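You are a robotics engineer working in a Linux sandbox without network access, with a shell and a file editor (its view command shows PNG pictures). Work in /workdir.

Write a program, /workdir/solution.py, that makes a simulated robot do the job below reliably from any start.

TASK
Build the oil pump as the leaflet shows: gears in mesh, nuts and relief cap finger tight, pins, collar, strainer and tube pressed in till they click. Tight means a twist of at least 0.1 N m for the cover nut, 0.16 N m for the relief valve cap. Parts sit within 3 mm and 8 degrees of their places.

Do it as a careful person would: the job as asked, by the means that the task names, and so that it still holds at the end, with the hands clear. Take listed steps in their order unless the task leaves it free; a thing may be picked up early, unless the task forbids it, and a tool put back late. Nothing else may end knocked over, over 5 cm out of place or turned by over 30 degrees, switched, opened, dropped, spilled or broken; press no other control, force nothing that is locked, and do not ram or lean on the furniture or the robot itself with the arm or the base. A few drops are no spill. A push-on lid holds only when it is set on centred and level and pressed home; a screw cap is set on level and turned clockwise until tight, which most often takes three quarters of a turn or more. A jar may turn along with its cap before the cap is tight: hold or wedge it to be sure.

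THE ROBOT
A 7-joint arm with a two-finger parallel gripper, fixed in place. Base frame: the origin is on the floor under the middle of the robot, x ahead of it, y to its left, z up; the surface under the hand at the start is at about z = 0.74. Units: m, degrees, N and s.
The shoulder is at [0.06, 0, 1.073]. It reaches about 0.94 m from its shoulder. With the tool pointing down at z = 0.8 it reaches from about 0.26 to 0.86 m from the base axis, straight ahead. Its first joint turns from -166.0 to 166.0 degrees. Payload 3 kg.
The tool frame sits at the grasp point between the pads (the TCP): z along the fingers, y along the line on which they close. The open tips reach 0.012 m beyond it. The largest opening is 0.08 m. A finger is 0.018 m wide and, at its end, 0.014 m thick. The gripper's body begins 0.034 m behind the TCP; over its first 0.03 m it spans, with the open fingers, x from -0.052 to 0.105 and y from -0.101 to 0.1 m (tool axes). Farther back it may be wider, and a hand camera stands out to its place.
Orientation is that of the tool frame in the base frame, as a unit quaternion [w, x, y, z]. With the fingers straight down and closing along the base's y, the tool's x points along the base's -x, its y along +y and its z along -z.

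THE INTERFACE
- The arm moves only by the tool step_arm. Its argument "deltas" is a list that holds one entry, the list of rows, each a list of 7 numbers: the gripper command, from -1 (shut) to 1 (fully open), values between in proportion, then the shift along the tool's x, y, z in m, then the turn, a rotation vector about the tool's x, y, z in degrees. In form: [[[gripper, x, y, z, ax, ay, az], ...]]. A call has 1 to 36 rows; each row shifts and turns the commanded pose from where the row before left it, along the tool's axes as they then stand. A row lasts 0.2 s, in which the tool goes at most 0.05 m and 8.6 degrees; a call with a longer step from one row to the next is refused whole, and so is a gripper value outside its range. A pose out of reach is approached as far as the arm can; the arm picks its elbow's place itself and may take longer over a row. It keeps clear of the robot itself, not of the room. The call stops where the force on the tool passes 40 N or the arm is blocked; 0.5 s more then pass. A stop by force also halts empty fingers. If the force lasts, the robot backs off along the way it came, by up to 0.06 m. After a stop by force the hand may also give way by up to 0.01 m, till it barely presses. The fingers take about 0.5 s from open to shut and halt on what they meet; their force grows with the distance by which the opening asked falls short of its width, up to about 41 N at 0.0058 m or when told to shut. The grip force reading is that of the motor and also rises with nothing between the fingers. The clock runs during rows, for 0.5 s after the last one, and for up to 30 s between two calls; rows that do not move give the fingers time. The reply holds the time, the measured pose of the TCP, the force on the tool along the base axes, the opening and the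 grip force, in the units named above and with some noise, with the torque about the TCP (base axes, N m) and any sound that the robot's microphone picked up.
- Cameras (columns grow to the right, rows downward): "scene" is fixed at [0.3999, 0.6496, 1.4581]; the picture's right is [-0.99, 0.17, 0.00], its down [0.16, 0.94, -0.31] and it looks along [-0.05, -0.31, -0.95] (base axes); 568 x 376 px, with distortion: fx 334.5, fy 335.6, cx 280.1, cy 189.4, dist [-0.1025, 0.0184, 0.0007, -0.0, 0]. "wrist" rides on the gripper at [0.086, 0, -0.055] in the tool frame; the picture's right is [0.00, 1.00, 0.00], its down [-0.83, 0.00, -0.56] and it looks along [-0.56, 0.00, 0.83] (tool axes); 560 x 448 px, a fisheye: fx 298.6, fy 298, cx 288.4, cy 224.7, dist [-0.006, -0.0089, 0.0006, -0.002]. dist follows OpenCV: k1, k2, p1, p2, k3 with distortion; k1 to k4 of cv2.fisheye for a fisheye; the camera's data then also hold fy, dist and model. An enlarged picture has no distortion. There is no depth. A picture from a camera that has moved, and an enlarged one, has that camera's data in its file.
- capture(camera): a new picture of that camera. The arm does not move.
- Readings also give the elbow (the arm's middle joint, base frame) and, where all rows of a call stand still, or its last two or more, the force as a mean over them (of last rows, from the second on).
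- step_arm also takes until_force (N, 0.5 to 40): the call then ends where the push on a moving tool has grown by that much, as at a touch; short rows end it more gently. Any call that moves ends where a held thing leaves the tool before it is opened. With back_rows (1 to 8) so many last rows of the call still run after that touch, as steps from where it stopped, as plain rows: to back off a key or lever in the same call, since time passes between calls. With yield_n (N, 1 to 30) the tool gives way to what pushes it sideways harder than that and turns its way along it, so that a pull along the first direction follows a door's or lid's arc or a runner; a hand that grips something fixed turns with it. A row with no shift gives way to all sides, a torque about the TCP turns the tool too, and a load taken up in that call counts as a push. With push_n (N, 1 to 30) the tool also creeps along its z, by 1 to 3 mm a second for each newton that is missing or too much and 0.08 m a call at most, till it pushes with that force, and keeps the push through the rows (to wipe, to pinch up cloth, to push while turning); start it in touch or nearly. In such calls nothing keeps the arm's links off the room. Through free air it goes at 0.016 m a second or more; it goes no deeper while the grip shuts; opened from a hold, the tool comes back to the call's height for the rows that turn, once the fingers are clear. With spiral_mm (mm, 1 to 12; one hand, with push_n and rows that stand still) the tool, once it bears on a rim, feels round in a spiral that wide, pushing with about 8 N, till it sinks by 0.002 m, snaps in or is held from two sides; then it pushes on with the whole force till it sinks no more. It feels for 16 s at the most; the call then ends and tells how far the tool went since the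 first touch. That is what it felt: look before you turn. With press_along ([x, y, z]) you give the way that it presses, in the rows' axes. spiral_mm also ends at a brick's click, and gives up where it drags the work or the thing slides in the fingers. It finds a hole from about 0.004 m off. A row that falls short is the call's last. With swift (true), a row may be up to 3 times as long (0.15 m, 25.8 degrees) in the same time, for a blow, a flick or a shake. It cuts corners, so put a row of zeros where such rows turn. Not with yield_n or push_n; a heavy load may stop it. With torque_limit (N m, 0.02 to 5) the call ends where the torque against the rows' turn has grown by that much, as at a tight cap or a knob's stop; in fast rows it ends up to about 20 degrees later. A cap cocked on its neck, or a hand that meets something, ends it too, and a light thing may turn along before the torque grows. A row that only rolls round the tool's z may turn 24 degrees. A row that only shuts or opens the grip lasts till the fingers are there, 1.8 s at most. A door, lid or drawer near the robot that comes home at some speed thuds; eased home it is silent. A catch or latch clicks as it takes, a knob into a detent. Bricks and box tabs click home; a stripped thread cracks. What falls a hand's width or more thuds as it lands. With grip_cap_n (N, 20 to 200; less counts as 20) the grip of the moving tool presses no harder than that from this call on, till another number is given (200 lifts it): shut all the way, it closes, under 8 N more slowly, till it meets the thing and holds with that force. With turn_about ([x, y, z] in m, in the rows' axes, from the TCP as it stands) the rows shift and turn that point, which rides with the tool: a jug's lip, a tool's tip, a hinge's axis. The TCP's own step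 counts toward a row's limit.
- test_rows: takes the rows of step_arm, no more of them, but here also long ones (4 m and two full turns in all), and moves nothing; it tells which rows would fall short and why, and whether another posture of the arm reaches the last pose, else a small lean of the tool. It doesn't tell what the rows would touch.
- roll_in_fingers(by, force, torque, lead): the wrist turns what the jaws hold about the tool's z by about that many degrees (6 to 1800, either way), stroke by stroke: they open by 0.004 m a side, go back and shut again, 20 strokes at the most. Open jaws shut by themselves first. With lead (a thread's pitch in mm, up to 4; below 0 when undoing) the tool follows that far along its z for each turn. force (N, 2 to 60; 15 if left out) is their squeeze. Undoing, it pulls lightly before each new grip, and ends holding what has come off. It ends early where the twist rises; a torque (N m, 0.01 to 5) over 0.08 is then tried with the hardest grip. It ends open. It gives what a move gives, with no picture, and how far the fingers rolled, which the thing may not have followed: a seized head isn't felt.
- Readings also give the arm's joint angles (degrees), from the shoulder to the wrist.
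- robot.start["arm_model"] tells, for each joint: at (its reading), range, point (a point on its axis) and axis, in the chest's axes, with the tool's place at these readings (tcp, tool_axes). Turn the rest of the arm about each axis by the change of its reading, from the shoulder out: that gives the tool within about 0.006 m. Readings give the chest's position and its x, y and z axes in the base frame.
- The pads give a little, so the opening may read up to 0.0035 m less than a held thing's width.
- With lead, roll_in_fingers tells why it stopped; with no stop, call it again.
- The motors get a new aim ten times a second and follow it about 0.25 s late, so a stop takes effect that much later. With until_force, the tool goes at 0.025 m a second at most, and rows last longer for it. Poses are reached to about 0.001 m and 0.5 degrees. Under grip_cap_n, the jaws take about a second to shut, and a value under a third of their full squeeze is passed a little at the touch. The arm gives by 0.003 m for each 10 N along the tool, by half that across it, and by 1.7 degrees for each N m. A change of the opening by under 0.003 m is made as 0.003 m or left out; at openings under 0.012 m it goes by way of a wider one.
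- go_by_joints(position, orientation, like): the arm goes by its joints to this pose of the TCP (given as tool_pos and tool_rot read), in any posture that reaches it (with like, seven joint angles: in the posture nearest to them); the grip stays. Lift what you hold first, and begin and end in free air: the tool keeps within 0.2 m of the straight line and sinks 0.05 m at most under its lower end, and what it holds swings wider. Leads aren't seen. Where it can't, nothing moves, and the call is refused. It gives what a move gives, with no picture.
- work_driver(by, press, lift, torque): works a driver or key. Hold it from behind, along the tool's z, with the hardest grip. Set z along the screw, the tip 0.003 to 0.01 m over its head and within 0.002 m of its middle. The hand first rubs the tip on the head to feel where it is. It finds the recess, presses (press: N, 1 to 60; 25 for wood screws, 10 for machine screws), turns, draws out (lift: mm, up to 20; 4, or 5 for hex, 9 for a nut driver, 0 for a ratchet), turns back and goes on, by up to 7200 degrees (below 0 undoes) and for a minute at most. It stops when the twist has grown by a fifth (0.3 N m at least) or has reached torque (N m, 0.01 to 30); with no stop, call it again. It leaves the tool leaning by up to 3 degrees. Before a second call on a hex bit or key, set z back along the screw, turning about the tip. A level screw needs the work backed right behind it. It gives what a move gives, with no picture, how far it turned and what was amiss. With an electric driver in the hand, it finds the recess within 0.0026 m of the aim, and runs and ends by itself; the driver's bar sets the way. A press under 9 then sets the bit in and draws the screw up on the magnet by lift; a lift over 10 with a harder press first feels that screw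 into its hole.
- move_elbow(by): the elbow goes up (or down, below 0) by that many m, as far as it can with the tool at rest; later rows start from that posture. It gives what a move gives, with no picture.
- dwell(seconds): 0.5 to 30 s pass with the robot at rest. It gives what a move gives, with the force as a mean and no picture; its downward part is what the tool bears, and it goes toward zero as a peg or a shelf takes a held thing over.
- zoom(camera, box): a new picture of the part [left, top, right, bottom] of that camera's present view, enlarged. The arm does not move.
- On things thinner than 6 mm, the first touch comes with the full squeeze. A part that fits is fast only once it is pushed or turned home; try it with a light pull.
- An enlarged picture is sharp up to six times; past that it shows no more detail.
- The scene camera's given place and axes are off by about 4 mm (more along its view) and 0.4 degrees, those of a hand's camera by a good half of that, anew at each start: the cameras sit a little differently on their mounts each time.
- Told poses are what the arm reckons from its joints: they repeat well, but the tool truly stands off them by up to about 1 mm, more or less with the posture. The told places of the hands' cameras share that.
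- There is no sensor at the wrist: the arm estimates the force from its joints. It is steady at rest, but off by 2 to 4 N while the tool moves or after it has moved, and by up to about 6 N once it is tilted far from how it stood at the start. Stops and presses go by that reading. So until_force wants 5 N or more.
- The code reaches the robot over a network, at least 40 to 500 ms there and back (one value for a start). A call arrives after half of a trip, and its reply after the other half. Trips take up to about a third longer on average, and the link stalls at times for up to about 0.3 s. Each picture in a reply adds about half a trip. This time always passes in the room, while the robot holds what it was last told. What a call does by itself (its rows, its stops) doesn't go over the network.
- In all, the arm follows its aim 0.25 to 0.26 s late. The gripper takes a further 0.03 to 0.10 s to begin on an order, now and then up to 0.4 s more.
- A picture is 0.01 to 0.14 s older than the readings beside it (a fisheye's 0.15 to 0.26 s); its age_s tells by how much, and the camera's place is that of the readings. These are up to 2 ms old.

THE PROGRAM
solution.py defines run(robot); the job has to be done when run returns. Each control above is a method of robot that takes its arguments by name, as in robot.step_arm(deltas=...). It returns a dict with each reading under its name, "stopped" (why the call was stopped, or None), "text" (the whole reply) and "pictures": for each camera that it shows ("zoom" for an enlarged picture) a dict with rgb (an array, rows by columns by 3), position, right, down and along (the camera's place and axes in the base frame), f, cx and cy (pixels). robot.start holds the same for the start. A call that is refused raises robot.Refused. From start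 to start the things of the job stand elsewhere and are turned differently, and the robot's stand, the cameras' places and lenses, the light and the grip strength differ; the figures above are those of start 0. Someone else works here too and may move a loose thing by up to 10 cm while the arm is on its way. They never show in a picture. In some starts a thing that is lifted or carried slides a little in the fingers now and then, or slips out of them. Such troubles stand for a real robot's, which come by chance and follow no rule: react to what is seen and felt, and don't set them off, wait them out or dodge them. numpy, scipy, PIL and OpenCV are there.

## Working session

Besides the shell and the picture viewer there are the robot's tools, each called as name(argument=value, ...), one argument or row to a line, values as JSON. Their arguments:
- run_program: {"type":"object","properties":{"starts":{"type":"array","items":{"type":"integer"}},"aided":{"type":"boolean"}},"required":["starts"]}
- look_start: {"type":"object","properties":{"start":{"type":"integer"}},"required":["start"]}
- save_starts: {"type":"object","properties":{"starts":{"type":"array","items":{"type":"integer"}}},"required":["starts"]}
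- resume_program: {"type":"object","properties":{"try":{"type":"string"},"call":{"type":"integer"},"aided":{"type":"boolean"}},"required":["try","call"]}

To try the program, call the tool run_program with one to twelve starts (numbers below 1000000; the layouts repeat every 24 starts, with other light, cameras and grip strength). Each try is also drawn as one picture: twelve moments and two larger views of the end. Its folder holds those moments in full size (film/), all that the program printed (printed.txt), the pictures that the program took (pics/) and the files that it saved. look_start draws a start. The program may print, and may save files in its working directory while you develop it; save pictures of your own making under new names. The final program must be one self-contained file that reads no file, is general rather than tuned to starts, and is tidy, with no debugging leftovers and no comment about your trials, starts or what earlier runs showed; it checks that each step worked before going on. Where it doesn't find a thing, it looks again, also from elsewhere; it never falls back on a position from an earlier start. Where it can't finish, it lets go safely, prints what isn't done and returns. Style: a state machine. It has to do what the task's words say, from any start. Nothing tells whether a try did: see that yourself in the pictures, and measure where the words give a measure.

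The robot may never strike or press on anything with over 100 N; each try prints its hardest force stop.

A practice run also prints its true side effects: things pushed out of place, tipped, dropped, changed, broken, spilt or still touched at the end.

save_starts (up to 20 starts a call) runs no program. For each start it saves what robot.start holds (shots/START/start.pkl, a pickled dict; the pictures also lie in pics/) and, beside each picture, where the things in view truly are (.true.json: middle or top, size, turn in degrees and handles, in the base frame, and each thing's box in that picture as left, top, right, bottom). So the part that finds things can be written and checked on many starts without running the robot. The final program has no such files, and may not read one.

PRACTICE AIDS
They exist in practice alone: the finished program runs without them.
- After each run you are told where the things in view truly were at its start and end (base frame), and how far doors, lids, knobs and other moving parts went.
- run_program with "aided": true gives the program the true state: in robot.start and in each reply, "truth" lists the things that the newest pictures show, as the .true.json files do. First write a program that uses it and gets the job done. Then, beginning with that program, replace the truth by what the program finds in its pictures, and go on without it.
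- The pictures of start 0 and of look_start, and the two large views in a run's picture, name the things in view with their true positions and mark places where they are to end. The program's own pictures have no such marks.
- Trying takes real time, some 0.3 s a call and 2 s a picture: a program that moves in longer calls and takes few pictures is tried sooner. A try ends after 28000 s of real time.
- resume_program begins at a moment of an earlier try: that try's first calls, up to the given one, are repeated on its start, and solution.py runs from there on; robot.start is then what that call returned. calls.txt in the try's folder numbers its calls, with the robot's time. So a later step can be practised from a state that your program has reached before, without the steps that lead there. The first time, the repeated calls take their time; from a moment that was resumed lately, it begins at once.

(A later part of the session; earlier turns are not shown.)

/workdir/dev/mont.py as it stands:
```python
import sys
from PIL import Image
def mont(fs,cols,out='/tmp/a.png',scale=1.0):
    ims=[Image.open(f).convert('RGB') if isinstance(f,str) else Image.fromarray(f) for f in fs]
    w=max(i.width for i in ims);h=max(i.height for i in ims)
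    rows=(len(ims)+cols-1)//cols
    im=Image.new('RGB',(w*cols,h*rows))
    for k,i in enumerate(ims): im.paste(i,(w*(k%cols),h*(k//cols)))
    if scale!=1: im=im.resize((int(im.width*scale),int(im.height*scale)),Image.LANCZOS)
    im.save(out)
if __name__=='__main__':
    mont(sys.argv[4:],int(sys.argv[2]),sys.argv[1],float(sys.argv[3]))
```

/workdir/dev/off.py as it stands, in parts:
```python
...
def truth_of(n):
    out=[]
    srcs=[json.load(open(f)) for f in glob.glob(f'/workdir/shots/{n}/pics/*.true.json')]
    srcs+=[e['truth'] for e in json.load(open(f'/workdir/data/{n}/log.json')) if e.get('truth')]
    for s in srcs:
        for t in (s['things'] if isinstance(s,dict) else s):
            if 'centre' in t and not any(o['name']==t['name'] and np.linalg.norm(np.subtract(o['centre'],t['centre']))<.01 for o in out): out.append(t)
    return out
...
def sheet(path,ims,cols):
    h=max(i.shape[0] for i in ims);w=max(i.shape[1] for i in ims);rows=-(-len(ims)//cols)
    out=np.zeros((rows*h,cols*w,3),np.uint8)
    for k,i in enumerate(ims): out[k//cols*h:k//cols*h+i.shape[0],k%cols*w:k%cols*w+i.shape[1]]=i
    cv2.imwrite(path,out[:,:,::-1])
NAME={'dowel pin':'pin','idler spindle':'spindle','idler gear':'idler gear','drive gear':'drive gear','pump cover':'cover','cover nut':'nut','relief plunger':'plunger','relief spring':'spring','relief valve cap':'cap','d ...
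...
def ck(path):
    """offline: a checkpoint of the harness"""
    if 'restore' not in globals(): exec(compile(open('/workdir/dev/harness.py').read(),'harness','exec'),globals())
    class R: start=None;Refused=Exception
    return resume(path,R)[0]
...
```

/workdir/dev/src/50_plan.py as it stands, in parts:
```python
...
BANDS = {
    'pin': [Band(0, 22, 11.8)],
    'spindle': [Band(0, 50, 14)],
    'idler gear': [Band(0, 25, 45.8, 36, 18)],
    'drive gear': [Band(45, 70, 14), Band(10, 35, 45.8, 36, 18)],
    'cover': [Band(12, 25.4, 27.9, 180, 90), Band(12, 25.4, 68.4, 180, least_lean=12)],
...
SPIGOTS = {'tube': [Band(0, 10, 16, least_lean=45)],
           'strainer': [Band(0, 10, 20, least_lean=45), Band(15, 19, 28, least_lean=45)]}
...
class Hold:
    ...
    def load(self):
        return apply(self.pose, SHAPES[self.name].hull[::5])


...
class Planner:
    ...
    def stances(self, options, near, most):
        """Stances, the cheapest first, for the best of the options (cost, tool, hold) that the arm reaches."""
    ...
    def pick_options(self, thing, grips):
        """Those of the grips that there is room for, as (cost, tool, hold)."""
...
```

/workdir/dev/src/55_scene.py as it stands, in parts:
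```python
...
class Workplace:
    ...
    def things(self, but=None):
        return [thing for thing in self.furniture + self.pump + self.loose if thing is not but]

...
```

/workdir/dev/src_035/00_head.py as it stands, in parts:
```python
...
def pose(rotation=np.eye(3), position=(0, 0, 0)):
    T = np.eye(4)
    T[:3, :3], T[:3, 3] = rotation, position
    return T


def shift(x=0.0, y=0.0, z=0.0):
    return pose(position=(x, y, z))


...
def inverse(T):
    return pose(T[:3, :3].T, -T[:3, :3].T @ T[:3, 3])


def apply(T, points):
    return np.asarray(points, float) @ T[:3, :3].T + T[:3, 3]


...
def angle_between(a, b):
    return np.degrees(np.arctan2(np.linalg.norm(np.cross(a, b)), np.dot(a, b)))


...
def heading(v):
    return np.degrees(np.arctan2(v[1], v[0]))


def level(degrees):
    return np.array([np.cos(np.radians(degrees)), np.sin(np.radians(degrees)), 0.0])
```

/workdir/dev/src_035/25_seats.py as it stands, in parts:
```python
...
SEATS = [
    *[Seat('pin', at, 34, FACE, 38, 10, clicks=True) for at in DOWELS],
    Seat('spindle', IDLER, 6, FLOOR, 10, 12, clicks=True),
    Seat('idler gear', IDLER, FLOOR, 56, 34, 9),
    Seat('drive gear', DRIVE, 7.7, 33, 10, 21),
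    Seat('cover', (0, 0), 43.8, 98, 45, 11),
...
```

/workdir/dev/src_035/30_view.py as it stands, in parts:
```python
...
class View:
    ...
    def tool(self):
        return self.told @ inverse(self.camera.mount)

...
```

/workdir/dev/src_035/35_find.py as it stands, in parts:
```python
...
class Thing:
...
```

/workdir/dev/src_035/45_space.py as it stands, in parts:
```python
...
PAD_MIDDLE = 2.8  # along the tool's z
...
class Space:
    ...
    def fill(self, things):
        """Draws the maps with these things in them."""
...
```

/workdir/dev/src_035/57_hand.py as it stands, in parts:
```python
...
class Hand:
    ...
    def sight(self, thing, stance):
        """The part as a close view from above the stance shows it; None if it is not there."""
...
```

```bash
cd /workdir; for n in 44 20; do d=$(ls -d runs/*_start$n | tail -1); echo $d; cat $d/log.txt | cut -c1-250 | head -90; cat $d/printed.txt; done
```

```text
runs/041_start44
   REFUSED go_by_joints it found no way there; nothing moved {'position': [-0.0680887504016873, 0.4218991622476708, 1.0402522422280267], 'like': [37.78291435232457, -38.1, 63.3, 138.8, 37.3, 65.9, 94.8], 'orientation': [-0.0010321402819838345, 0.1469
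[68 t87] step 0 survey -> CHOOSE cpu 36.8 
      idler gear q0.76 at [-228.2  624.1  753.5] lean 0.2
      drive gear q0.62 at [-102.   343.   786.2] lean 0.3
      cover q0.80 at [392.3 357.6 754. ] lean 0.2
      sprocket q0.64 at [406.3 491.5 757.9] lean 0.3
      tube q0.61 at [534.6 673.6 752.6] lean 93.3
      strainer q0.60 at [253.9 551.  761.7] lean 75.6
      pin q0.59 at [ 32.3 411.7 747.5] lean 89.6
      pin q0.65 at [206.2 316.9 747.5] lean 89.6
      spindle q0.73 at [-233.3  419.3  748.3] lean 89.9
      nut q0.73 at [416.5 702.2 747. ] lean 0.3
      nut q0.72 at [373.4 734.3 747. ] lean 0.2
      nut q0.69 at [ 68.2 714.8 747. ] lean 0.3
      nut q0.68 at [263.3 358.5 747. ] lean 0.1
      plunger q0.82 at [  2.2 730.7 752.2] lean 0.4
      spring q0.85 at [251.6 628.9 755.7] lean 0.2
      cap q0.86 at [157.1 349.3 753.3] lean 0.2
      collar q0.75 at [551.5 352.1 747.2] lean 7.7
      missing []
[68 t87] step 16 choose -> APPROACH cpu 1.8 strainer q0.60 at [253.9 551.  761.7] lean 75.6 SHIFT joints [ 49.  41.  11. 112.  39.  44.  45.]
 sight strainer q0.60 at [253.9 551.  761.7] lean 75.6 -> strainer q0.58 at [254.7 550.9 761.7] lean 75.8 truth: none
[72 t121] step 16 approach -> GRASP cpu 0.9 
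[78 t132] step 16 grasp -> SEARCH cpu 0.0 
[86 t139] step 16 search -> CHOOSE cpu 7.9 
      idler gear q0.76 at [-228.2  624.1  753.5] lean 0.2
      drive gear q0.62 at [-102.   343.   786.2] lean 0.3
      cover q0.80 at [392.3 357.6 754. ] lean 0.2
      sprocket q0.64 at [406.3 491.5 757.9] lean 0.3
      tube q0.61 at [534.6 673.6 752.6] lean 93.3
      pin q0.59 at [ 32.3 411.7 747.5] lean 89.6
      pin q0.65 at [206.2 316.9 747.5] lean 89.6
      spindle q0.73 at [-233.3  419.3  748.3] lean 89.9
      nut q0.73 at [416.5 702.2 747. ] lean 0.3
      nut q0.72 at [373.4 734.3 747. ] lean 0.2
      nut q0.69 at [ 68.2 714.8 747. ] lean 0.3
      nut q0.68 at [263.3 358.5 747. ] lean 0.1
      plunger q0.82 at [  2.2 730.7 752.2] lean 0.4
      spring q0.85 at [251.6 628.9 755.7] lean 0.2
      cap q0.86 at [157.1 349.3 753.3] lean 0.2
      collar q0.75 at [551.5 352.1 747.2] lean 7.7
      strainer q0.69 at [262.4 559.9 761.2] lean 76.1
      missing []
[86 t139] step 16 choose -> APPROACH cpu 0.7 strainer q0.69 at [262.4 559.9 761.2] lean 76.1 SHIFT joints [ 46.  44.  13. 108.  47.  50.  41.]
 sight strainer q0.69 at [262.4 559.9 761.2] lean 76.1 -> strainer q0.76 at [263.  559.4 761.1] lean 75.7 truth: none
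[90 t151] step 16 approach -> GRASP cpu 0.9 
[96 t162] step 16 grasp -> SEARCH cpu 0.0 
[104 t169] step 16 search -> CHOOSE cpu 7.8 
      idler gear q0.76 at [-228.2  624.1  753.5] lean 0.2
      drive gear q0.62 at [-102.   343.   786.2] lean 0.3
      cover q0.80 at [392.3 357.6 754. ] lean 0.2
      sprocket q0.64 at [406.3 491.5 757.9] lean 0.3
      tube q0.61 at [534.6 673.6 752.6] lean 93.3
      pin q0.59 at [ 32.3 411.7 747.5] lean 89.6
      pin q0.65 at [206.2 316.9 747.5] lean 89.6
      spindle q0.73 at [-233.3  419.3  748.3] lean 89.9
      nut q0.73 at [416.5 702.2 747. ] lean 0.3
      nut q0.72 at [373.4 734.3 747. ] lean 0.2
      nut q0.69 at [ 68.2 714.8 747. ] lean 0.3
      nut q0.68 at [263.3 358.5 747. ] lean 0.1
      plunger q0.82 at [  2.2 730.7 752.2] lean 0.4
      spring q0.85 at [251.6 628.9 755.7] lean 0.2
      cap q0.86 at [157.1 349.3 753.3] lean 0.2
      collar q0.75 at [551.5 352.1 747.2] lean 7.7
      strainer q0.77 at [262.5 559.2 761.2] lean 75.8
      missing []
[104 t169] step 16 choose -> APPROACH cpu 0.7 strainer q0.77 at [262.5 559.2 761.2] lean 75.8 SHIFT joints [ 51.  43.  10. 107.  36.  47.  45.]
 sight strainer q0.77 at [262.5 559.2 761.2] lean 75.8 -> strainer q0.74 at [262.5 559.3 761.3] lean 75.8 truth: none
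[108 t181] step 16 approach -> GRASP cpu 0.9 
[114 t192] step 16 grasp -> SEARCH cpu 0.0 
[122 t198] step 16 search -> CHOOSE cpu 7.3 
      idler gear q0.76 at [-228.2  624.1  753.5] lean 0.2
      drive gear q0.62 at [-102.   343.   786.2] lean 0.3
      cover q0.80 at [392.3 357.6 754. ] lean 0.2
      sprocket q0.64 at [406.3 491.5 757.9] lean 0.3
      tube q0.61 at [534.6 673.6 752.6] lean 93.3
      pin q0.59 at [ 32.3 411.7 747.5] lean 89.6
      pin q0.65 at [206.2 316.9 747.5] lean 89.6
      spindle q0.73 at [-233.3  419.3  748.3] lean 89.9
      nut q0.73 at [416.5 702.2 747. ] lean 0.3
      nut q0.72 at [373.4 734.3 747. ] lean 0.2
      nut q0.69 at [ 68.2 714.8 747. ] lean 0.3
      nut q0.68 at [263.3 358.5 747. ] lean 0.1
      plunger q0.82 at [  2.2 730.7 752.2] lean 0.4
      spring q0.85 at [251.6 628.9 755.7] lean 0.2
      cap q0.86 at [157.1 349.3 753.3] lean 0.2
      collar q0.75 at [551.5 352.1 747.2] lean 7.7
      strainer q0.77 at [265.6 563.4 761.3] lean 75.8
      missing []
[122 t198] step 16 choose -> APPROACH cpu 0.7 strainer q0.77 at [265.6 563.4 761.3] lean 75.8 SHIFT joints [ 52.  43.  10. 106.  36.  48.  45.]
SEARCH: the arm did not get there (out of reach)
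GRASP: the strainer slipped out of the fingers
The pump is built.
runs/041_start20
[56 t79] step 0 survey -> CHOOSE cpu 35.6 
      idler gear q0.78 at [-229.1  624.4  753.5] lean 0.4
      drive gear q0.64 at [-103.5  343.3  786.2] lean 0.1
      cover q0.89 at [390.3 357.5 754.3] lean 0.4
      sprocket q0.72 at [404.7 491.1 757.8] lean 0.3
      tube q0.68 at [532.9 672.8 752.6] lean 93.1
      strainer q0.65 at [252.7 550.6 761. ] lean 75.2
      pin q0.71 at [204.5 316.5 747.3] lean 89.8
      pin q0.58 at [ 30.6 411.1 747.5] lean 89.6
      spindle q0.77 at [-234.5  419.9  748.5] lean 90.3
      nut q0.81 at [372.3 733.4 747. ] lean 0.3
      nut q0.78 at [ 67.  713.7 747. ] lean 0.2
      nut q0.77 at [261.5 358.1 747. ] lean 0.4
      nut q0.80 at [415.4 701.2 747. ] lean 0.5
      plunger q0.82 at [  1.3 730.6 752.2] lean 0.2
      spring q0.89 at [250.3 628.7 755.7] lean 0.3
      cap q0.88 at [155.4 349.4 753.3] lean 0.4
      collar q0.82 at [550.  351.1 747.2] lean 9.9
      missing []
[56 t79] step 16 choose -> APPROACH cpu 1.7 strainer q0.65 at [252.7 550.6 761. ] lean 75.2 SHIFT joints [ 49.  40.  11. 112.  39.  44.  45.]
 sight strainer q0.65 at [252.7 550.6 761. ] lean 75.2 -> strainer q0.64 at [253.6 550.4 761. ] lean 75.6 truth: none
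[60 t114] step 16 approach -> GRASP cpu 1.0 
[66 t126] step 16 grasp -> SEARCH cpu 0.0 
[74 t134] step 16 search -> CHOOSE cpu 7.8 
      idler gear q0.78 at [-229.1  624.4  753.5] lean 0.4
      drive gear q0.64 at [-103.5  343.3  786.2] lean 0.1
      cover q0.89 at [390.3 357.5 754.3] lean 0.4
      sprocket q0.72 at [404.7 491.1 757.8] lean 0.3
      tube q0.68 at [532.9 672.8 752.6] lean 93.1
      pin q0.71 at [204.5 316.5 747.3] lean 89.8
      pin q0.58 at [ 30.6 411.1 747.5] lean 89.6
      spindle q0.77 at [-234.5  419.9  748.5] lean 90.3
      nut q0.81 at [372.3 733.4 747. ] lean 0.3
      nut q0.78 at [ 67.  713.7 747. ] lean 0.2
      nut q0.77 at [261.5 358.1 747. ] lean 0.4
      nut q0.80 at [415.4 701.2 747. ] lean 0.5
      plunger q0.82 at [  1.3 730.6 752.2] lean 0.2
      spring q0.89 at [250.3 628.7 755.7] lean 0.3
      cap q0.88 at [155.4 349.4 753.3] lean 0.4
      collar q0.82 at [550.  351.1 747.2] lean 9.9
      strainer q0.81 at [259.6 558.3 761.5] lean 76.2
      missing []
[74 t134] step 16 choose -> APPROACH cpu 1.5 strainer q0.81 at [259.6 558.3 761.5] lean 76.2 SHIFT joints [ 45.  43.  14. 110.  50.  47.  41.]
 sight strainer q0.81 at [259.6 558.3 761.5] lean 76.2 -> strainer q0.76 at [260.7 557.9 761.3] lean 76.0 truth: none
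[78 t148] step 16 approach -> GRASP cpu 1.0 
[84 t160] step 16 grasp -> SEARCH cpu 0.0 
[92 t168] step 16 search -> CHOOSE cpu 5.9 
      idler gear q0.78 at [-229.1  624.4  753.5] lean 0.4
      drive gear q0.64 at [-103.5  343.3  786.2] lean 0.1
      cover q0.89 at [390.3 357.5 754.3] lean 0.4
      sprocket q0.72 at [404.7 491.1 757.8] lean 0.3
      tube q0.68 at [532.9 672.8 752.6] lean 93.1
      pin q0.71 at [204.5 316.5 747.3] lean 89.8
      pin q0.58 at [ 30.6 411.1 747.5] lean 89.6
      spindle q0.77 at [-234.5  419.9  748.5] lean 90.3
      nut q0.81 at [372.3 733.4 747. ] lean 0.3
      nut q0.78 at [ 67.  713.7 747. ] lean 0.2
      nut q0.77 at [261.5 358.1 747. ] lean 0.4
      nut q0.80 at [415.4 701.2 747. ] lean 0.5
      plunger q0.82 at [  1.3 730.6 752.2] lean 0.2
      spring q0.89 at [250.3 628.7 755.7] lean 0.3
      cap q0.88 at [155.4 349.4 753.3] lean 0.4
      collar q0.82 at [550.  351.1 747.2] lean 9.9
      strainer q0.86 at [264.8 564.  761.1] lean 75.4
      missing []
[92 t168] step 16 choose -> APPROACH cpu 0.5 strainer q0.86 at [264.8 564.  761.1] lean 75.4 SHIFT joints [ 76.  41.  -2. 102.  -7.  47. -28.]
 sight strainer q0.86 at [264.8 564.  761.1] lean 75.4 -> strainer q0.78 at [265.1 563.9 761.5] lean 76.2 truth: none
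[95 t178] step 16 approach -> GRASP cpu 0.7 
[101 t190] step 16 grasp -> SEARCH cpu 0.0 
[109 t199] step 16 search -> CHOOSE cpu 6.4 
      idler gear q0.78 at [-229.1  624.4  753.5] lean 0.4
      drive gear q0.64 at [-103.5  343.3  786.2] lean 0.1
      cover q0.89 at [390.3 357.5 754.3] lean 0.4
      sprocket q0.72 at [404.7 491.1 757.8] lean 0.3
      tube q0.68 at [532.9 672.8 752.6] lean 93.1
      pin q0.71 at [204.5 316.5 747.3] lean 89.8
      pin q0.58 at [ 30.6 411.1 747.5] lean 89.6
      spindle q0.77 at [-234.5  419.9  748.5] lean 90.3
      nut q0.81 at [372.3 733.4 747. ] lean 0.3
      nut q0.78 at [ 67.  713.7 747. ] lean 0.2
      nut q0.77 at [261.5 358.1 747. ] lean 0.4
      nut q0.80 at [415.4 701.2 747. ] lean 0.5
      plunger q0.82 at [  1.3 730.6 752.2] lean 0.2
      spring q0.89 at [250.3 628.7 755.7] lean 0.3
      cap q0.88 at [155.4 349.4 753.3] lean 0.4
      collar q0.82 at [550.  351.1 747.2] lean 9.9
      strainer q0.80 at [264.9 564.  761.2] lean 75.8
      missing []
[109 t199] step 16 choose -> APPROACH cpu 0.5 strainer q0.80 at [264.9 564.  761.2] lean 75.8 SHIFT joints [ 68.  48.   2.  90.  10.  64. -69.]
 sight strainer q0.80 at [264.9 564.  761.2] lean 75.8 -> strainer q0.80 at [265.5 564.  761.1] lean 75.7 truth: none
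The pump is built.
```

```bash
cd /workdir; for n in 44 20; do d=runs/041_start$n; echo $d; grep -v "^      " $d/log.txt | cut -c1-270 | tail -n +14; done; sed -n 60,68p runs/041_start20/calls.txt
```

```text
runs/041_start44
 sight strainer q0.77 at [262.5 559.2 761.2] lean 75.8 -> strainer q0.74 at [262.5 559.3 761.3] lean 75.8 truth: none
[108 t181] step 16 approach -> GRASP cpu 0.9 
[114 t192] step 16 grasp -> SEARCH cpu 0.0 
[122 t198] step 16 search -> CHOOSE cpu 7.3 
[122 t198] step 16 choose -> APPROACH cpu 0.7 strainer q0.77 at [265.6 563.4 761.3] lean 75.8 SHIFT joints [ 52.  43.  10. 106.  36.  48.  45.]
 sight strainer q0.77 at [265.6 563.4 761.3] lean 75.8 -> strainer q0.72 at [265.3 563.9 761.3] lean 74.8 truth: none
[126 t210] step 16 approach -> GRASP cpu 1.0 
[132 t220] step 16 grasp -> SEARCH cpu 0.0 
[140 t227] step 16 search -> CHOOSE cpu 8.8 
[140 t227] step 16 choose -> APPROACH cpu 0.8 strainer q0.77 at [262.4 559.1 763.4] lean 74.9 SHIFT joints [ 57.  41.   7. 108.  26.  44.  47.]
 sight strainer q0.77 at [262.4 559.1 763.4] lean 74.9 -> strainer q0.74 at [262.4 559.1 763.4] lean 75.1 truth: none
[144 t240] step 16 approach -> GRASP cpu 1.0 
[150 t251] step 16 grasp -> SEARCH cpu 0.0 
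[157 t257] step 16 search -> CHOOSE cpu 9.6 
[157 t257] step 16 choose -> APPROACH cpu 0.8 strainer q0.66 at [259.3 557.2 762. ] lean 75.1 SHIFT joints [ 62.  39.   5. 112.  14.  35.  54.]
 sight strainer q0.66 at [259.3 557.2 762. ] lean 75.1 -> strainer q0.66 at [259.4 557.1 762. ] lean 75.4 truth: none
[161 t271] step 16 approach -> GRASP cpu 1.1 
[167 t282] step 16 grasp -> SEARCH cpu 0.0 
[175 t289] step 16 search -> CHOOSE cpu 9.6 
[175 t289] step 16 choose -> APPROACH cpu 0.8 strainer q0.66 at [257.2 557.6 763.1] lean 75.4 SHIFT joints [ 62.  39.   4. 112.  14.  36.  52.]
 sight strainer q0.66 at [257.2 557.6 763.1] lean 75.4 -> strainer q0.63 at [257.  557.8 763.1] lean 75.5 truth: none
[179 t303] step 16 approach -> GRASP cpu 1.0 
[185 t314] step 16 grasp -> SEARCH cpu 0.0 
[193 t321] step 16 search -> CHOOSE cpu 10.1 
[193 t321] step 16 choose -> APPROACH cpu 0.8 strainer q0.66 at [255.8 558.6 763.3] lean 75.3 SHIFT joints [ 63.  39.   4. 111.  13.  37.  50.]
 sight strainer q0.66 at [255.8 558.6 763.3] lean 75.3 -> strainer q0.64 at [255.4 558.7 763.3] lean 75.5 truth: none
[196 t335] step 16 approach -> GRASP cpu 1.1 
[202 t346] step 16 grasp -> SEARCH cpu 0.0 
[229 t413] step 16 search -> CHOOSE cpu 50.4 
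[229 t413] step 16 choose -> APPROACH cpu 0.8 strainer q0.55 at [254.8 560.4 762.6] lean 76.0 SHIFT joints [ 63.  40.   4. 110.  13.  37.  50.]
 sight strainer q0.55 at [254.8 560.4 762.6] lean 76.0 -> strainer q0.66 at [255.1 559.9 762.6] lean 75.4 truth: none
[233 t421] step 16 approach -> GRASP cpu 1.0 
[239 t432] step 16 grasp -> SEARCH cpu 0.0 
   REFUSED go_by_joints it found no way there; nothing moved {'position': [-0.271305478154916, 0.3140946801740205, 1.0920540115845763], 'like': [139.7373128454395, -9.78894563623635, 6.413786198612742, 126.57448852748719, -24.50871117050983, 77.39924090973426, -55.60749
   REFUSED go_by_joints it found no way there; nothing moved {'position': [-0.14102074595061528, 0.3523645517118862, 1.080956334540613], 'like': [116.46865642271976, -13.544472818118177, 5.056893099306372, 129.5372442637436, -3.6043555852549147, 82.64962045486713, -11.6
   REFUSED go_by_joints it found no way there; nothing moved {'position': [-0.14102074595061528, 0.3523645517118862, 1.080956334540613], 'like': [116.46865642271976, -13.544472818118177, 5.056893099306372, 129.5372442637436, -3.6043555852549147, 82.64962045486713, -11.6
   [279 t530.2] step_arm 5 {} p [-130.8  353.6 1081.3] F [-1.2  0.5 -0.6] M [ 0.2  -0.13  0.12] w 79.8 g 0  {'out of reach, approached as far as the arm can': "row 5 (row 5: the arm would meet the robot's body; short by 0.01 m and 8.0 degrees)"}
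   REFUSED go_by_joints it found no way there; nothing moved {'position': [-0.271305478154916, 0.3140946801740205, 1.0920540115845763], 'like': [139.7373128454395, -9.78894563623635, 6.413786198612742, 126.57448852748719, -24.50871117050983, 77.39924090973426, -55.60749
   REFUSED go_by_joints it found no way there; nothing moved {'position': [-0.19712846148596033, 0.3424011059963939, 1.0879882235742218], 'like': [143.36865642271977, -12.394472818118174, -9.54310690069363, 127.9372442637436, -16.054355585254914, 80.79962045486712, -28.
   [280 t531.1] step_arm 6 {} p [-130.6  353.7 1081.6] F [-0.4  0.8 -0.8] M [ 0.04 -0.01  0.09] w 79.8 g 0  {'out of reach, approached as far as the arm can': "row 1 (row 1: the arm would meet the robot's body; short by 0.011 m and 7.0 degrees)"}
[280 t531] search TROUBLE the arm did not get there (out of reach)
[282 t534] step 16 recover -> CHOOSE cpu 0.0 
[282 t534] step 16 choose -> SEARCH cpu 0.0 
[289 t541] step 16 search -> CHOOSE cpu 8.1 
[289 t541] step 16 choose -> APPROACH cpu 0.1 strainer q0.64 at [255.1 562.  762.2] lean 79.4 SHIFT joints [  57.   41.    7.  109.   23.   37. -123.]
 sight strainer q0.64 at [255.1 562.  762.2] lean 79.4 -> strainer q0.56 at [256.8 561.9 762.2] lean 79.0 truth: none
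[293 t553] step 16 approach -> GRASP cpu 0.4 
 inspect strainer support 0.6743060466916199 moved [-0.05  0.    0.79] turned [ 0.04 -1.35 -0.24] centre in tool [-37.32   0.14   8.93] world [256.48 561.49 791.37] lean 77.9 truth: none
[300 t563] step 16 grasp -> SET_DOWN cpu 0.3 
 inspect strainer support 0.7666523481405819 moved [-0.7   0.07  0.69] turned [-0.01  0.47 -0.2 ] centre in tool [-38.01   0.21   9.62] world [330.96 661.99 786.61] lean 78.4 truth: none
[310 t574] step 16 set_down -> CHOOSE cpu 0.8 
[310 t574] step 16 choose -> APPROACH cpu 0.2 strainer q1.00 at [331.6 661.7 762.8] lean 78.2 STAND joints [ 76.  52.  -4.  86. -13.  43. -84.]
 sight strainer q1.00 at [331.6 661.7 762.8] lean 78.2 -> strainer q0.80 at [332.1 662.3 761.1] lean 75.8 truth: none
[314 t578] step 16 approach -> GRASP cpu 0.5 
   [319 t586.9] step_arm 2 {} p [303.3 672.  809.9] F [ 0.3 -1.9  6.6] M [0.19 0.01 0.05] w 0.0 g 32 stopped in row 2: the held thing left the tool; the commanded pose is now the measured one 
[321 t588] grasp TROUBLE the strainer slipped out of the fingers
[323 t590] step 16 recover -> SEARCH cpu 0.0 
[330 t597] step 16 search -> CHOOSE cpu 5.9 
[330 t597] step 16 choose -> APPROACH cpu 0.2 strainer q0.79 at [328.5 659.4 761.1] lean 75.6 STAND joints [ 76.  51.  -4.  88. -13.  40. -89.]
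 sight strainer q0.79 at [328.5 659.4 761.1] lean 75.6 -> strainer q0.82 at [328.7 659.5 761.3] lean 75.9 truth: none
[333 t607] step 16 approach -> GRASP cpu 0.5 
 inspect strainer support 0.7337460546834041 moved [-0.3   0.28 -0.15] turned [ 0.14  0.55 -0.1 ] centre in tool [28.14  0.21 15.77] world [327.87 659.   791.31] lean 76.5 truth: none
[340 t616] step 16 grasp -> SET_DOWN cpu 0.4 
 inspect strainer support 0.6901462819415197 moved [ 0.05 -0.2   0.09] turned [-0.24  0.59  0.18] centre in tool [28.19  0.01 15.85] world [604.29 434.9  807.26] lean 0.9 truth: none
[352 t632] step 16 set_down -> CHOOSE cpu 0.5 
[352 t632] step 16 choose -> APPROACH cpu 0.1 strainer q1.00 at [603.7 434.6 782.1] lean 0.2 FIT joints [  39.   44.    0.   91.    0.   45. -112.]
 sight strainer q1.00 at [603.7 434.6 782.1] lean 0.2 -> strainer q0.87 at [602.9 435.3 782.1] lean 0.2 truth: none
[356 t636] step 16 approach -> GRASP cpu 0.3 
 inspect strainer support 0.8375401478090906 moved [-0.56 -0.02 -0.56] turned [ 0.27 -0.45 -0.16] centre in tool [-0.09 -0.19 38.66] world [602.85 435.8  812.07] lean 0.3 truth: none
[363 t645] step 16 grasp -> ALIGN cpu 0.4 
 body True [-0.23 -0.28 -0.  ] -0.08 support 0.73
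 inspect strainer support 0.7779579789937946 moved [ 0.02 -0.1   0.02] turned [ 0.05  0.04 -0.59] centre in tool [-0.07 -0.28 38.68] world [107.08 484.31 838.82] lean 0.0 truth: none
[371 t655] step 16 align -> INSERT cpu 0.7 
   [373 t658.7] step_arm 11 {'until_force': 6} p [106.2 484.8 850.2] F [-1.2 -0.7  0.1] M [ 0.3  -0.3   0.11] w 55.2 g 45 stopped in row 11: the force on the tool changed by as much as was asked; the commanded po 
 inserted strainer to 29.5 at [-0.67  0.04]
[375 t661] step 16 insert -> PRESS cpu 0.0 
   [379 t665.6] step_arm 5 {'until_force': 6} p [105.8 484.2 864.9] F [-0.8 -1.2  0.5] M [0.28 0.15 0.34] w 0.0 g 35 stopped in row 5: the force on the tool changed by as much as was asked; the commanded pos 
   [382 t668.5] step_arm 2 {} p [105.7 484.1 863.5] F [-1.1 -5.1 20.2] M [0.1  0.21 0.21] w 0.0 g 35  {'heard': 'snap'}
[385 t671] step 16 press -> CHECK cpu 0.0 
 measure strainer q 0.82 [ -0.2  -65.92  28.62] home 28 yaw 2.0 truth: none
[387 t672] step 17 check -> CHOOSE cpu 0.3 
[387 t672] step 17 choose -> FINISH cpu 0.0 
[389 t676] step 17 finish -> END cpu 0.0 
END fitted 17 real 894 cpu 248
runs/041_start20
[95 t178] step 16 approach -> GRASP cpu 0.7 
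[101 t190] step 16 grasp -> SEARCH cpu 0.0 
[109 t199] step 16 search -> CHOOSE cpu 6.4 
[109 t199] step 16 choose -> APPROACH cpu 0.5 strainer q0.80 at [264.9 564.  761.2] lean 75.8 SHIFT joints [ 68.  48.   2.  90.  10.  64. -69.]
 sight strainer q0.80 at [264.9 564.  761.2] lean 75.8 -> strainer q0.80 at [265.5 564.  761.1] lean 75.7 truth: none
[112 t209] step 16 approach -> GRASP cpu 0.7 
 inspect strainer support 0.8405178904462476 moved [0.04 0.93 0.34] turned [-0.18  0.99  0.69] centre in tool [30.08 -1.96 13.23] world [265.56 564.27 790.29] lean 76.8 truth: none
[119 t220] step 16 grasp -> SET_DOWN cpu 0.4 
 inspect strainer support 0.812371577914662 moved [-0.02 -0.19  0.04] turned [-0.07 -0.28  0.01] centre in tool [30.06 -2.15 13.27] world [591.56 414.35 787.26] lean 76.5 truth: none
[129 t234] step 16 set_down -> CHOOSE cpu 0.6 
[129 t234] step 16 choose -> APPROACH cpu 0.2 strainer q1.00 at [590.8 413.7 761.6] lean 76.5 STAND joints [ 39.  57.  -1.  72.  -2.  62. -11.]
 sight strainer q1.00 at [590.8 413.7 761.6] lean 76.5 -> strainer q0.82 at [589.9 414.  761.4] lean 76.2 truth: none
[133 t238] step 16 approach -> GRASP cpu 0.4 
 inspect strainer support 0.82566453382573 moved [-0.3   0.22  0.55] turned [-0.39  0.49  0.31] centre in tool [28.3   0.16 16.68] world [590.84 414.29 790.42] lean 76.7 truth: none
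[140 t248] step 16 grasp -> SET_DOWN cpu 0.4 
 inspect strainer support 0.7602220651603212 moved [0.02 0.05 0.11] turned [0.   0.14 0.22] centre in tool [28.32  0.21 16.79] world [589.47 414.65 807.25] lean 0.5 truth: none
[151 t265] step 16 set_down -> CHOOSE cpu 0.5 
[151 t265] step 16 choose -> APPROACH cpu 0.1 strainer q1.00 at [589.5 415.  782.2] lean 0.5 FIT joints [  38.   40.   -0.   98.   -0.   42. -142.]
 sight strainer q1.00 at [589.5 415.  782.2] lean 0.5 -> strainer q0.85 at [588.5 415.7 782.2] lean 0.5 truth: none
[155 t270] step 16 approach -> GRASP cpu 0.3 
 inspect strainer support 0.8956790235752872 moved [-0.43  0.16 -0.39] turned [-0.26 -0.22 -0.13] centre in tool [ 0.11 -0.13 38.63] world [588.15 415.57 812.44] lean 0.2 truth: none
[162 t280] step 16 grasp -> ALIGN cpu 0.4 
 body True [-0.03  0.04 -0.  ] 0.05 support 0.72
 inspect strainer support 0.8297152368304272 moved [-0.03 -0.04 -0.03] turned [ 0.02 -0.05  0.54] centre in tool [ 0.08 -0.17 38.6 ] world [105.3  483.94 839.57] lean 0.2 truth: none
[170 t291] step 16 align -> INSERT cpu 0.7 
   [172 t295.7] step_arm 11 {'until_force': 6} p [106.5 484.8 849.8] F [-0.7 -0.9 -0.4] M [0.26 0.07 0.08] w 54.9 g 34 stopped in row 11: the force on the tool changed by as much as was asked; the commanded po 
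 inserted strainer to 29.6 at [-0.41 -0.  ]
[174 t298] step 16 insert -> PRESS cpu 0.0 
   [178 t303.7] step_arm 5 {'until_force': 6} p [107.  483.2 864.4] F [-1.2 -0.4  0. ] M [0.03 0.06 0.21] w 0.0 g 26 stopped in row 5: the force on the tool changed by as much as was asked; the commanded pos 
   [181 t307.1] step_arm 2 {} p [106.8 483.3 863.2] F [-0.5 -5.3 19.4] M [-0.24  0.06  0.22] w 0.0 g 26  {'heard': 'snap'}
[184 t310] step 16 press -> CHECK cpu 0.0 
 measure strainer q 0.90 [ -0.25 -66.04  28.18] home 28 yaw 0.3 truth: none
[186 t312] step 17 check -> CHOOSE cpu 0.3 
[186 t312] step 17 choose -> FINISH cpu 0.0 
[188 t316] step 17 finish -> END cpu 0.0 
END fitted 17 real 415 cpu 69
60 114.1 s zoom
61 116.3 s step_arm
62 117.6 s step_arm
63 121.5 s step_arm
64 122.7 s step_arm
65 124.3 s step_arm
66 125.8 s step_arm
67 127.0 s step_arm
68 128.3 s step_arm
```

```bash
cd /workdir; ls runs/041_start20 | grep "^o"; python - <<'E'
exec(open('/workdir/dev/off.py').read())
fs=sorted(glob.glob('runs/041_start20/o*.jpg'))[:8]
sheet('/tmp/a.png',[cv2.resize(cv2.imread(f)[:,:,::-1],(440,440)) for f in fs],4)
E
```

```text
o0060_sight.jpg
o0078_sight.jpg
o0095_sight.jpg
o0112_sight.jpg
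o0119_hand.jpg
o0124_hand.jpg
o0133_sight.jpg
o0140_hand.jpg
o0146_hand.jpg
o0155_sight.jpg
o0162_hand.jpg
o0169_hand.jpg
o0186_in.jpg
```

View /tmp/a.png

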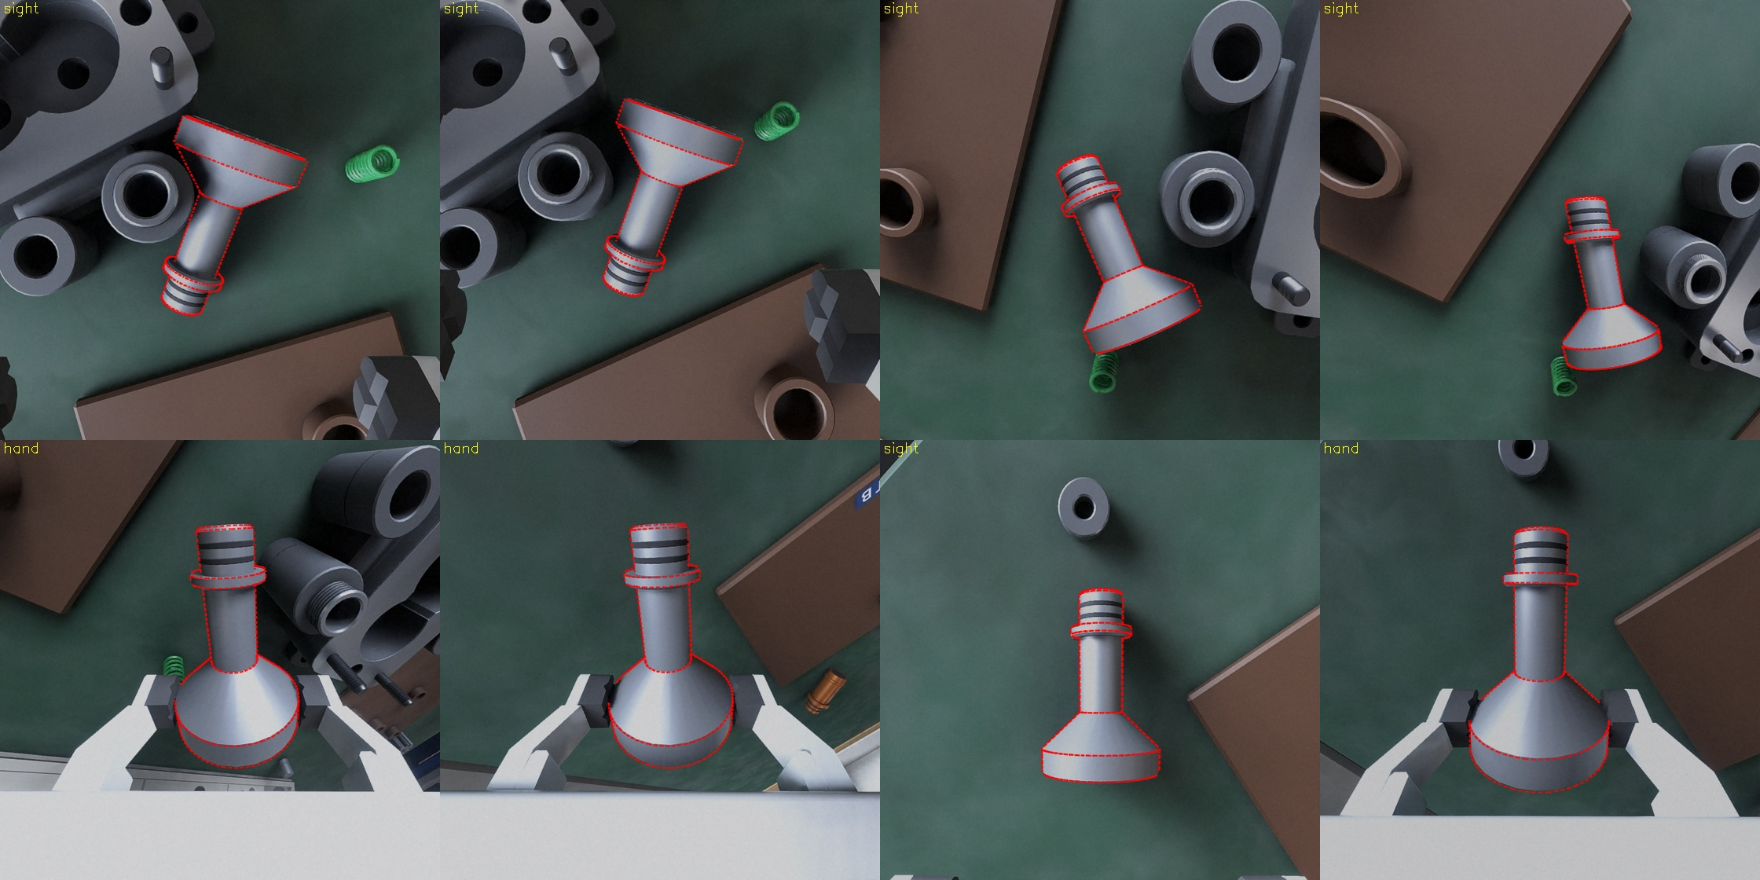

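```bash
cd /workdir; ls runs/041_start20/*.pkl runs/041_start44/*.pkl; cat > /tmp/g.py <<'E'
exec(open('/workdir/dev/off.py').read())
job=ck(glob.glob('runs/041_start20/ck_*s16.pkl')[0]);p=job.place;pl=p.planner
t=[t for t in p.loose if t.name=='strainer'][0];p.space.fill(p.things(but=t))
for d in (0,10,17):
  u=Thing('strainer',shift(*d*level(heading(t.pose[:3,2])))@t.pose);print('moved',d)
  for grips,bands in itertools.product((moving_grips,awkward_grips),(BANDS,SPIGOTS)):
    picks=pl.stances(pl.pick_options(u,grips(u,bands['strainer'])),p.arm.joints,16)
    print(grips.__name__,bands is SPIGOTS,len(picks))
    for s in picks[:5]:
        h=s.hold;I=inverse(h.pose);c=np.array([[x,0,z] for x in(-9,9) for z in(-6,11)])
        print(f'   cost {s.cost:.2f} w {h.width} clear {h.clear} mid',apply(I,[0,0,PAD_MIDDLE]).round(1),'pad corners h',apply(I,c)[:,2].round(1),'tilt',round(angle_between(s.tool[:3,2],-Z)),'z',s.tool[2,3].round(1))
E
python /tmp/g.py
```

```text
runs/041_start20/ck_0056_s16.pkl
runs/041_start20/ck_0186_s17.pkl
runs/041_start44/ck_0068_s16.pkl
runs/041_start44/ck_0387_s17.pkl
moved 0
moving_grips False 0
moving_grips True 0
awkward_grips False 0
awkward_grips True 0
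moved 10
moving_grips False 0
moving_grips True 0
awkward_grips False 0
awkward_grips True 0
moved 17
moving_grips False 0
moving_grips True 0
awkward_grips False 0
awkward_grips True 0
```

```bash
cd /workdir; sed -i 's/^t=\[t for t in p.loose/p.fitted=[Thing(s.name,shift(*s.at,s.home)) for s in SEATS[:-1]]\nt=[t for t in p.loose/; s/(moving_grips,awkward_grips)/(moving_grips,awkward_grips,shallow_grips,stretched_grips)/' /tmp/g.py; python /tmp/g.py
```

```text
moved 0
moving_grips False 0
moving_grips True 0
awkward_grips False 0
awkward_grips True 0
shallow_grips False 0
shallow_grips True 0
stretched_grips False 0
stretched_grips True 10
   cost 1.58 w 24.0 clear 38.0 mid [-4.9 -2.4 -1.5] pad corners h [-12.2  -7.1   3.9   9. ] tilt 34 z 757.2
   cost 1.70 w 32.0 clear 46.0 mid [-1.  -1.2 13.9] pad corners h [ 2.5 10.1 17.4 25. ] tilt 44 z 757.1
   cost 1.71 w 32.0 clear 46.0 mid [-1.  -1.2 13.9] pad corners h [ 2.5 10.1 17.4 25. ] tilt 44 z 757.1
   cost 1.73 w 32.0 clear 46.0 mid [-1.9 -2.4 10.7] pad corners h [-0.7  6.9 14.2 21.8] tilt 44 z 757.1
   cost 1.74 w 32.0 clear 46.0 mid [-1.9 -2.4 10.7] pad corners h [-0.7  6.9 14.2 21.8] tilt 44 z 757.1
moved 10
moving_grips False 0
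moving_grips True 0
awkward_grips False 0
awkward_grips True 0
shallow_grips False 0
shallow_grips True 0
stretched_grips False 0
stretched_grips True 1
   cost 1.88 w 24.0 clear 38.0 mid [-4.9 -2.4 -1.5] pad corners h [-12.2  -7.1   3.9   9. ] tilt 34 z 757.2
moved 17
moving_grips False 0
moving_grips True 0
awkward_grips False 0
awkward_grips True 0
shallow_grips False 0
shallow_grips True 0
stretched_grips False 0
stretched_grips True 0
```

```bash
cd /workdir; sed 's/^p.fitted=.*/p.fitted=[]/; s/for d in (0,10,17)/for d in (0,10,17,25,35)/; s/picks\[:5\]/picks[:2]/' /tmp/g.py > /tmp/g2.py; python /tmp/g2.py | grep -v " 0$"; python - <<'E'
exec(open('/workdir/dev/off.py').read())
for n in range(24):
    s=[t for f in glob.glob(f'shots/{n}/pics/*.true.json') for t in (lambda j:j['things'] if isinstance(j,dict) else j)(json.load(open(f))) if t['name'] in NAME and 'centre' in t]
    o={(t['name'],round(heading(np.subtract(t['centre'],(.06,0,0)))),round(1000*np.hypot(t['centre'][0]-.06,t['centre'][1]),-1),t['tilt']) for t in s}
    print(n,sorted([x for x in o if x[1]>110],key=lambda x:-x[1]))
E
```

```text
shallow_grips True 2
   cost 2.26 w 32.8 clear 41.8 mid [-10.2   0.   19.7] pad corners h [10.4 12.5 26.8 28.9] tilt 24 z 767.9
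   cost 2.88 w 32.8 clear 41.8 mid [-10.1   0.   19.7] pad corners h [26.6 29.  10.2 12.7] tilt 25 z 767.9
stretched_grips True 23
   cost 1.53 w 32.0 clear 46.0 mid [-1.7 -2.4 10.6] pad corners h [-0.   5.  16.1 21.1] tilt 34 z 757.2
   cost 1.58 w 24.0 clear 38.0 mid [-4.9 -2.4 -1.5] pad corners h [-12.2  -7.1   3.9   9. ] tilt 34 z 757.2
moved 10
stretched_grips True 7
   cost 1.88 w 24.0 clear 38.0 mid [-4.9 -2.4 -1.5] pad corners h [-12.2  -7.1   3.9   9. ] tilt 34 z 757.2
   cost 2.10 w 22.0 clear 36.0 mid [-5.6 -1.2  0.3] pad corners h [-11.6  -3.5   3.9  12. ] tilt 44 z 758.0
moved 17
stretched_grips True 1
   cost 1.88 w 24.0 clear 38.0 mid [-4.9 -2.4 -1.5] pad corners h [-12.2  -7.1   3.9   9. ] tilt 34 z 757.2
moved 25
moved 35
awkward_grips False 5
   cost 1.22 w 60.8 clear 74.8 mid [-1.5  0.  78.4] pad corners h [89.5 82.1 74.9 67.6] tilt 12 z 774.8
   cost 1.31 w 60.8 clear 74.8 mid [ 0.  0. 78.] pad corners h [89.5 79.5 76.9 66.8] tilt 24 z 773.0
shallow_grips False 6
   cost 1.22 w 60.8 clear 74.8 mid [-1.5  0.  78.4] pad corners h [89.5 82.1 74.9 67.6] tilt 12 z 774.8
   cost 1.31 w 60.8 clear 74.8 mid [ 0.  0. 78.] pad corners h [89.5 79.5 76.9 66.8] tilt 24 z 773.0
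stretched_grips False 6
   cost 1.51 w 60.0 clear 74.0 mid [ 0.8 -1.2 81.2] pad corners h [93.  80.8 82.  69.8] tilt 34 z 772.8
   cost 1.55 w 60.0 clear 74.0 mid [ 1.7 -2.4 84.4] pad corners h [96.2 83.9 85.2 73. ] tilt 34 z 772.8
0 []
1 []
2 []
3 []
4 []
5 []
6 []
7 []
8 []
9 []
10 []
11 []
12 []
13 []
14 []
15 []
16 []
17 []
18 []
19 []
20 [('idler spindle', 125, np.float64(510.0), 90), ('idler gear', 115, np.float64(690.0), 0), ('drive gear', 115, np.float64(380.0), 0)]
21 []
22 []
23 []
```

```bash
cd /workdir; cat > /tmp/g.py <<'E'
exec(open('/workdir/dev/off.py').read())
job=ck(glob.glob('runs/041_start20/ck_*s16.pkl')[0]);p=job.place;pl=p.planner
p.fitted=[Thing(s.name,shift(*s.at,s.home)) for s in SEATS[:-1]]
t=[t for t in p.loose if t.name=='strainer'][0];p.loose=[t];p.space.fill(p.things(but=t));a=heading(t.pose[:3,2]);print('axis',a)
for side,d in itertools.product((0,5,10,15,20),(-8,0,8,16,25)):
  u=Thing('strainer',shift(*d*level(a)+side*level(a-90))@t.pose);out='none'
  for grips,bands in itertools.product((moving_grips,awkward_grips,shallow_grips,stretched_grips),(BANDS,SPIGOTS)):
    picks=pl.stances(pl.pick_options(u,grips(u,bands['strainer'])),p.arm.joints,16)
    if picks:
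        s=picks[0];h=s.hold;I=inverse(h.pose)
        out=f'{grips.__name__} {bands is SPIGOTS} {len(picks)} cost {s.cost:.2f} w {h.width} clear {h.clear} mid {apply(I,[0,0,PAD_MIDDLE]).round(1)} tilt {round(angle_between(s.tool[:3,2],-Z))}';break
  print(side,d,out)
E
python /tmp/g.py; python - <<'E'
exec(open('/workdir/dev/off.py').read())
fs=sorted(glob.glob('runs/041_start44/o*sight.jpg'))[:10]
sheet('/tmp/a.png',[cv2.resize(cv2.imread(f)[:,:,::-1],(360,360)) for f in fs],5)
E
```

```text
axis 140.9202789983734
0 -8 awkward_grips True 4 cost 1.47 w 32.8 clear 46.8 mid [ 0. -0. 17.] tilt 34
0 0 stretched_grips True 11 cost 1.58 w 24.0 clear 38.0 mid [-4.9 -2.4 -1.5] tilt 34
0 8 stretched_grips True 4 cost 1.58 w 24.0 clear 38.0 mid [-4.9 -2.4 -1.5] tilt 34
0 16 none
0 25 none
5 -8 awkward_grips True 6 cost 1.17 w 32.8 clear 46.8 mid [-0.  0. 17.] tilt 34
5 0 awkward_grips True 3 cost 1.67 w 32.8 clear 46.8 mid [-0.2  0.  17.1] tilt 44
5 8 stretched_grips True 4 cost 1.58 w 24.0 clear 38.0 mid [-4.9 -2.4 -1.5] tilt 34
5 16 none
5 25 stretched_grips False 2 cost 2.55 w 60.0 clear 65.0 mid [ 1.7 -2.4 84.4] tilt 34
10 -8 awkward_grips True 8 cost 0.97 w 32.8 clear 46.8 mid [-0.  0. 17.] tilt 24
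10 0 awkward_grips True 4 cost 1.46 w 32.8 clear 46.8 mid [-0. -0. 17.] tilt 34
10 8 stretched_grips True 6 cost 1.57 w 24.0 clear 38.0 mid [-4.9 -2.4 -1.5] tilt 34
10 16 none
10 25 awkward_grips False 3 cost 1.52 w 60.8 clear 74.8 mid [-5.8  0.  79.5] tilt 12
15 -8 awkward_grips True 8 cost 0.96 w 32.8 clear 46.8 mid [-0. -0. 17.] tilt 24
15 0 awkward_grips True 5 cost 1.46 w 32.8 clear 46.8 mid [-0.  0. 17.] tilt 34
15 8 stretched_grips True 8 cost 1.57 w 24.0 clear 38.0 mid [-4.9 -2.4 -1.5] tilt 34
15 16 stretched_grips False 2 cost 1.85 w 60.0 clear 69.0 mid [ 1.7 -2.4 84.4] tilt 34
15 25 awkward_grips False 7 cost 1.29 w 60.8 clear 74.8 mid [-2.5  0.  78.7] tilt 12
20 -8 awkward_grips True 9 cost 0.96 w 32.8 clear 46.8 mid [-0. -0. 17.] tilt 24
20 0 awkward_grips True 5 cost 1.16 w 32.8 clear 46.8 mid [ 0.  0. 17.] tilt 34
20 8 awkward_grips True 2 cost 1.66 w 32.8 clear 46.8 mid [-0.2  0.  17.1] tilt 44
20 16 awkward_grips False 4 cost 1.53 w 60.8 clear 74.8 mid [-5.8  0.  79.5] tilt 12
20 25 awkward_grips False 7 cost 0.93 w 60.8 clear 74.8 mid [-1.5  0.  78.4] tilt 12
```

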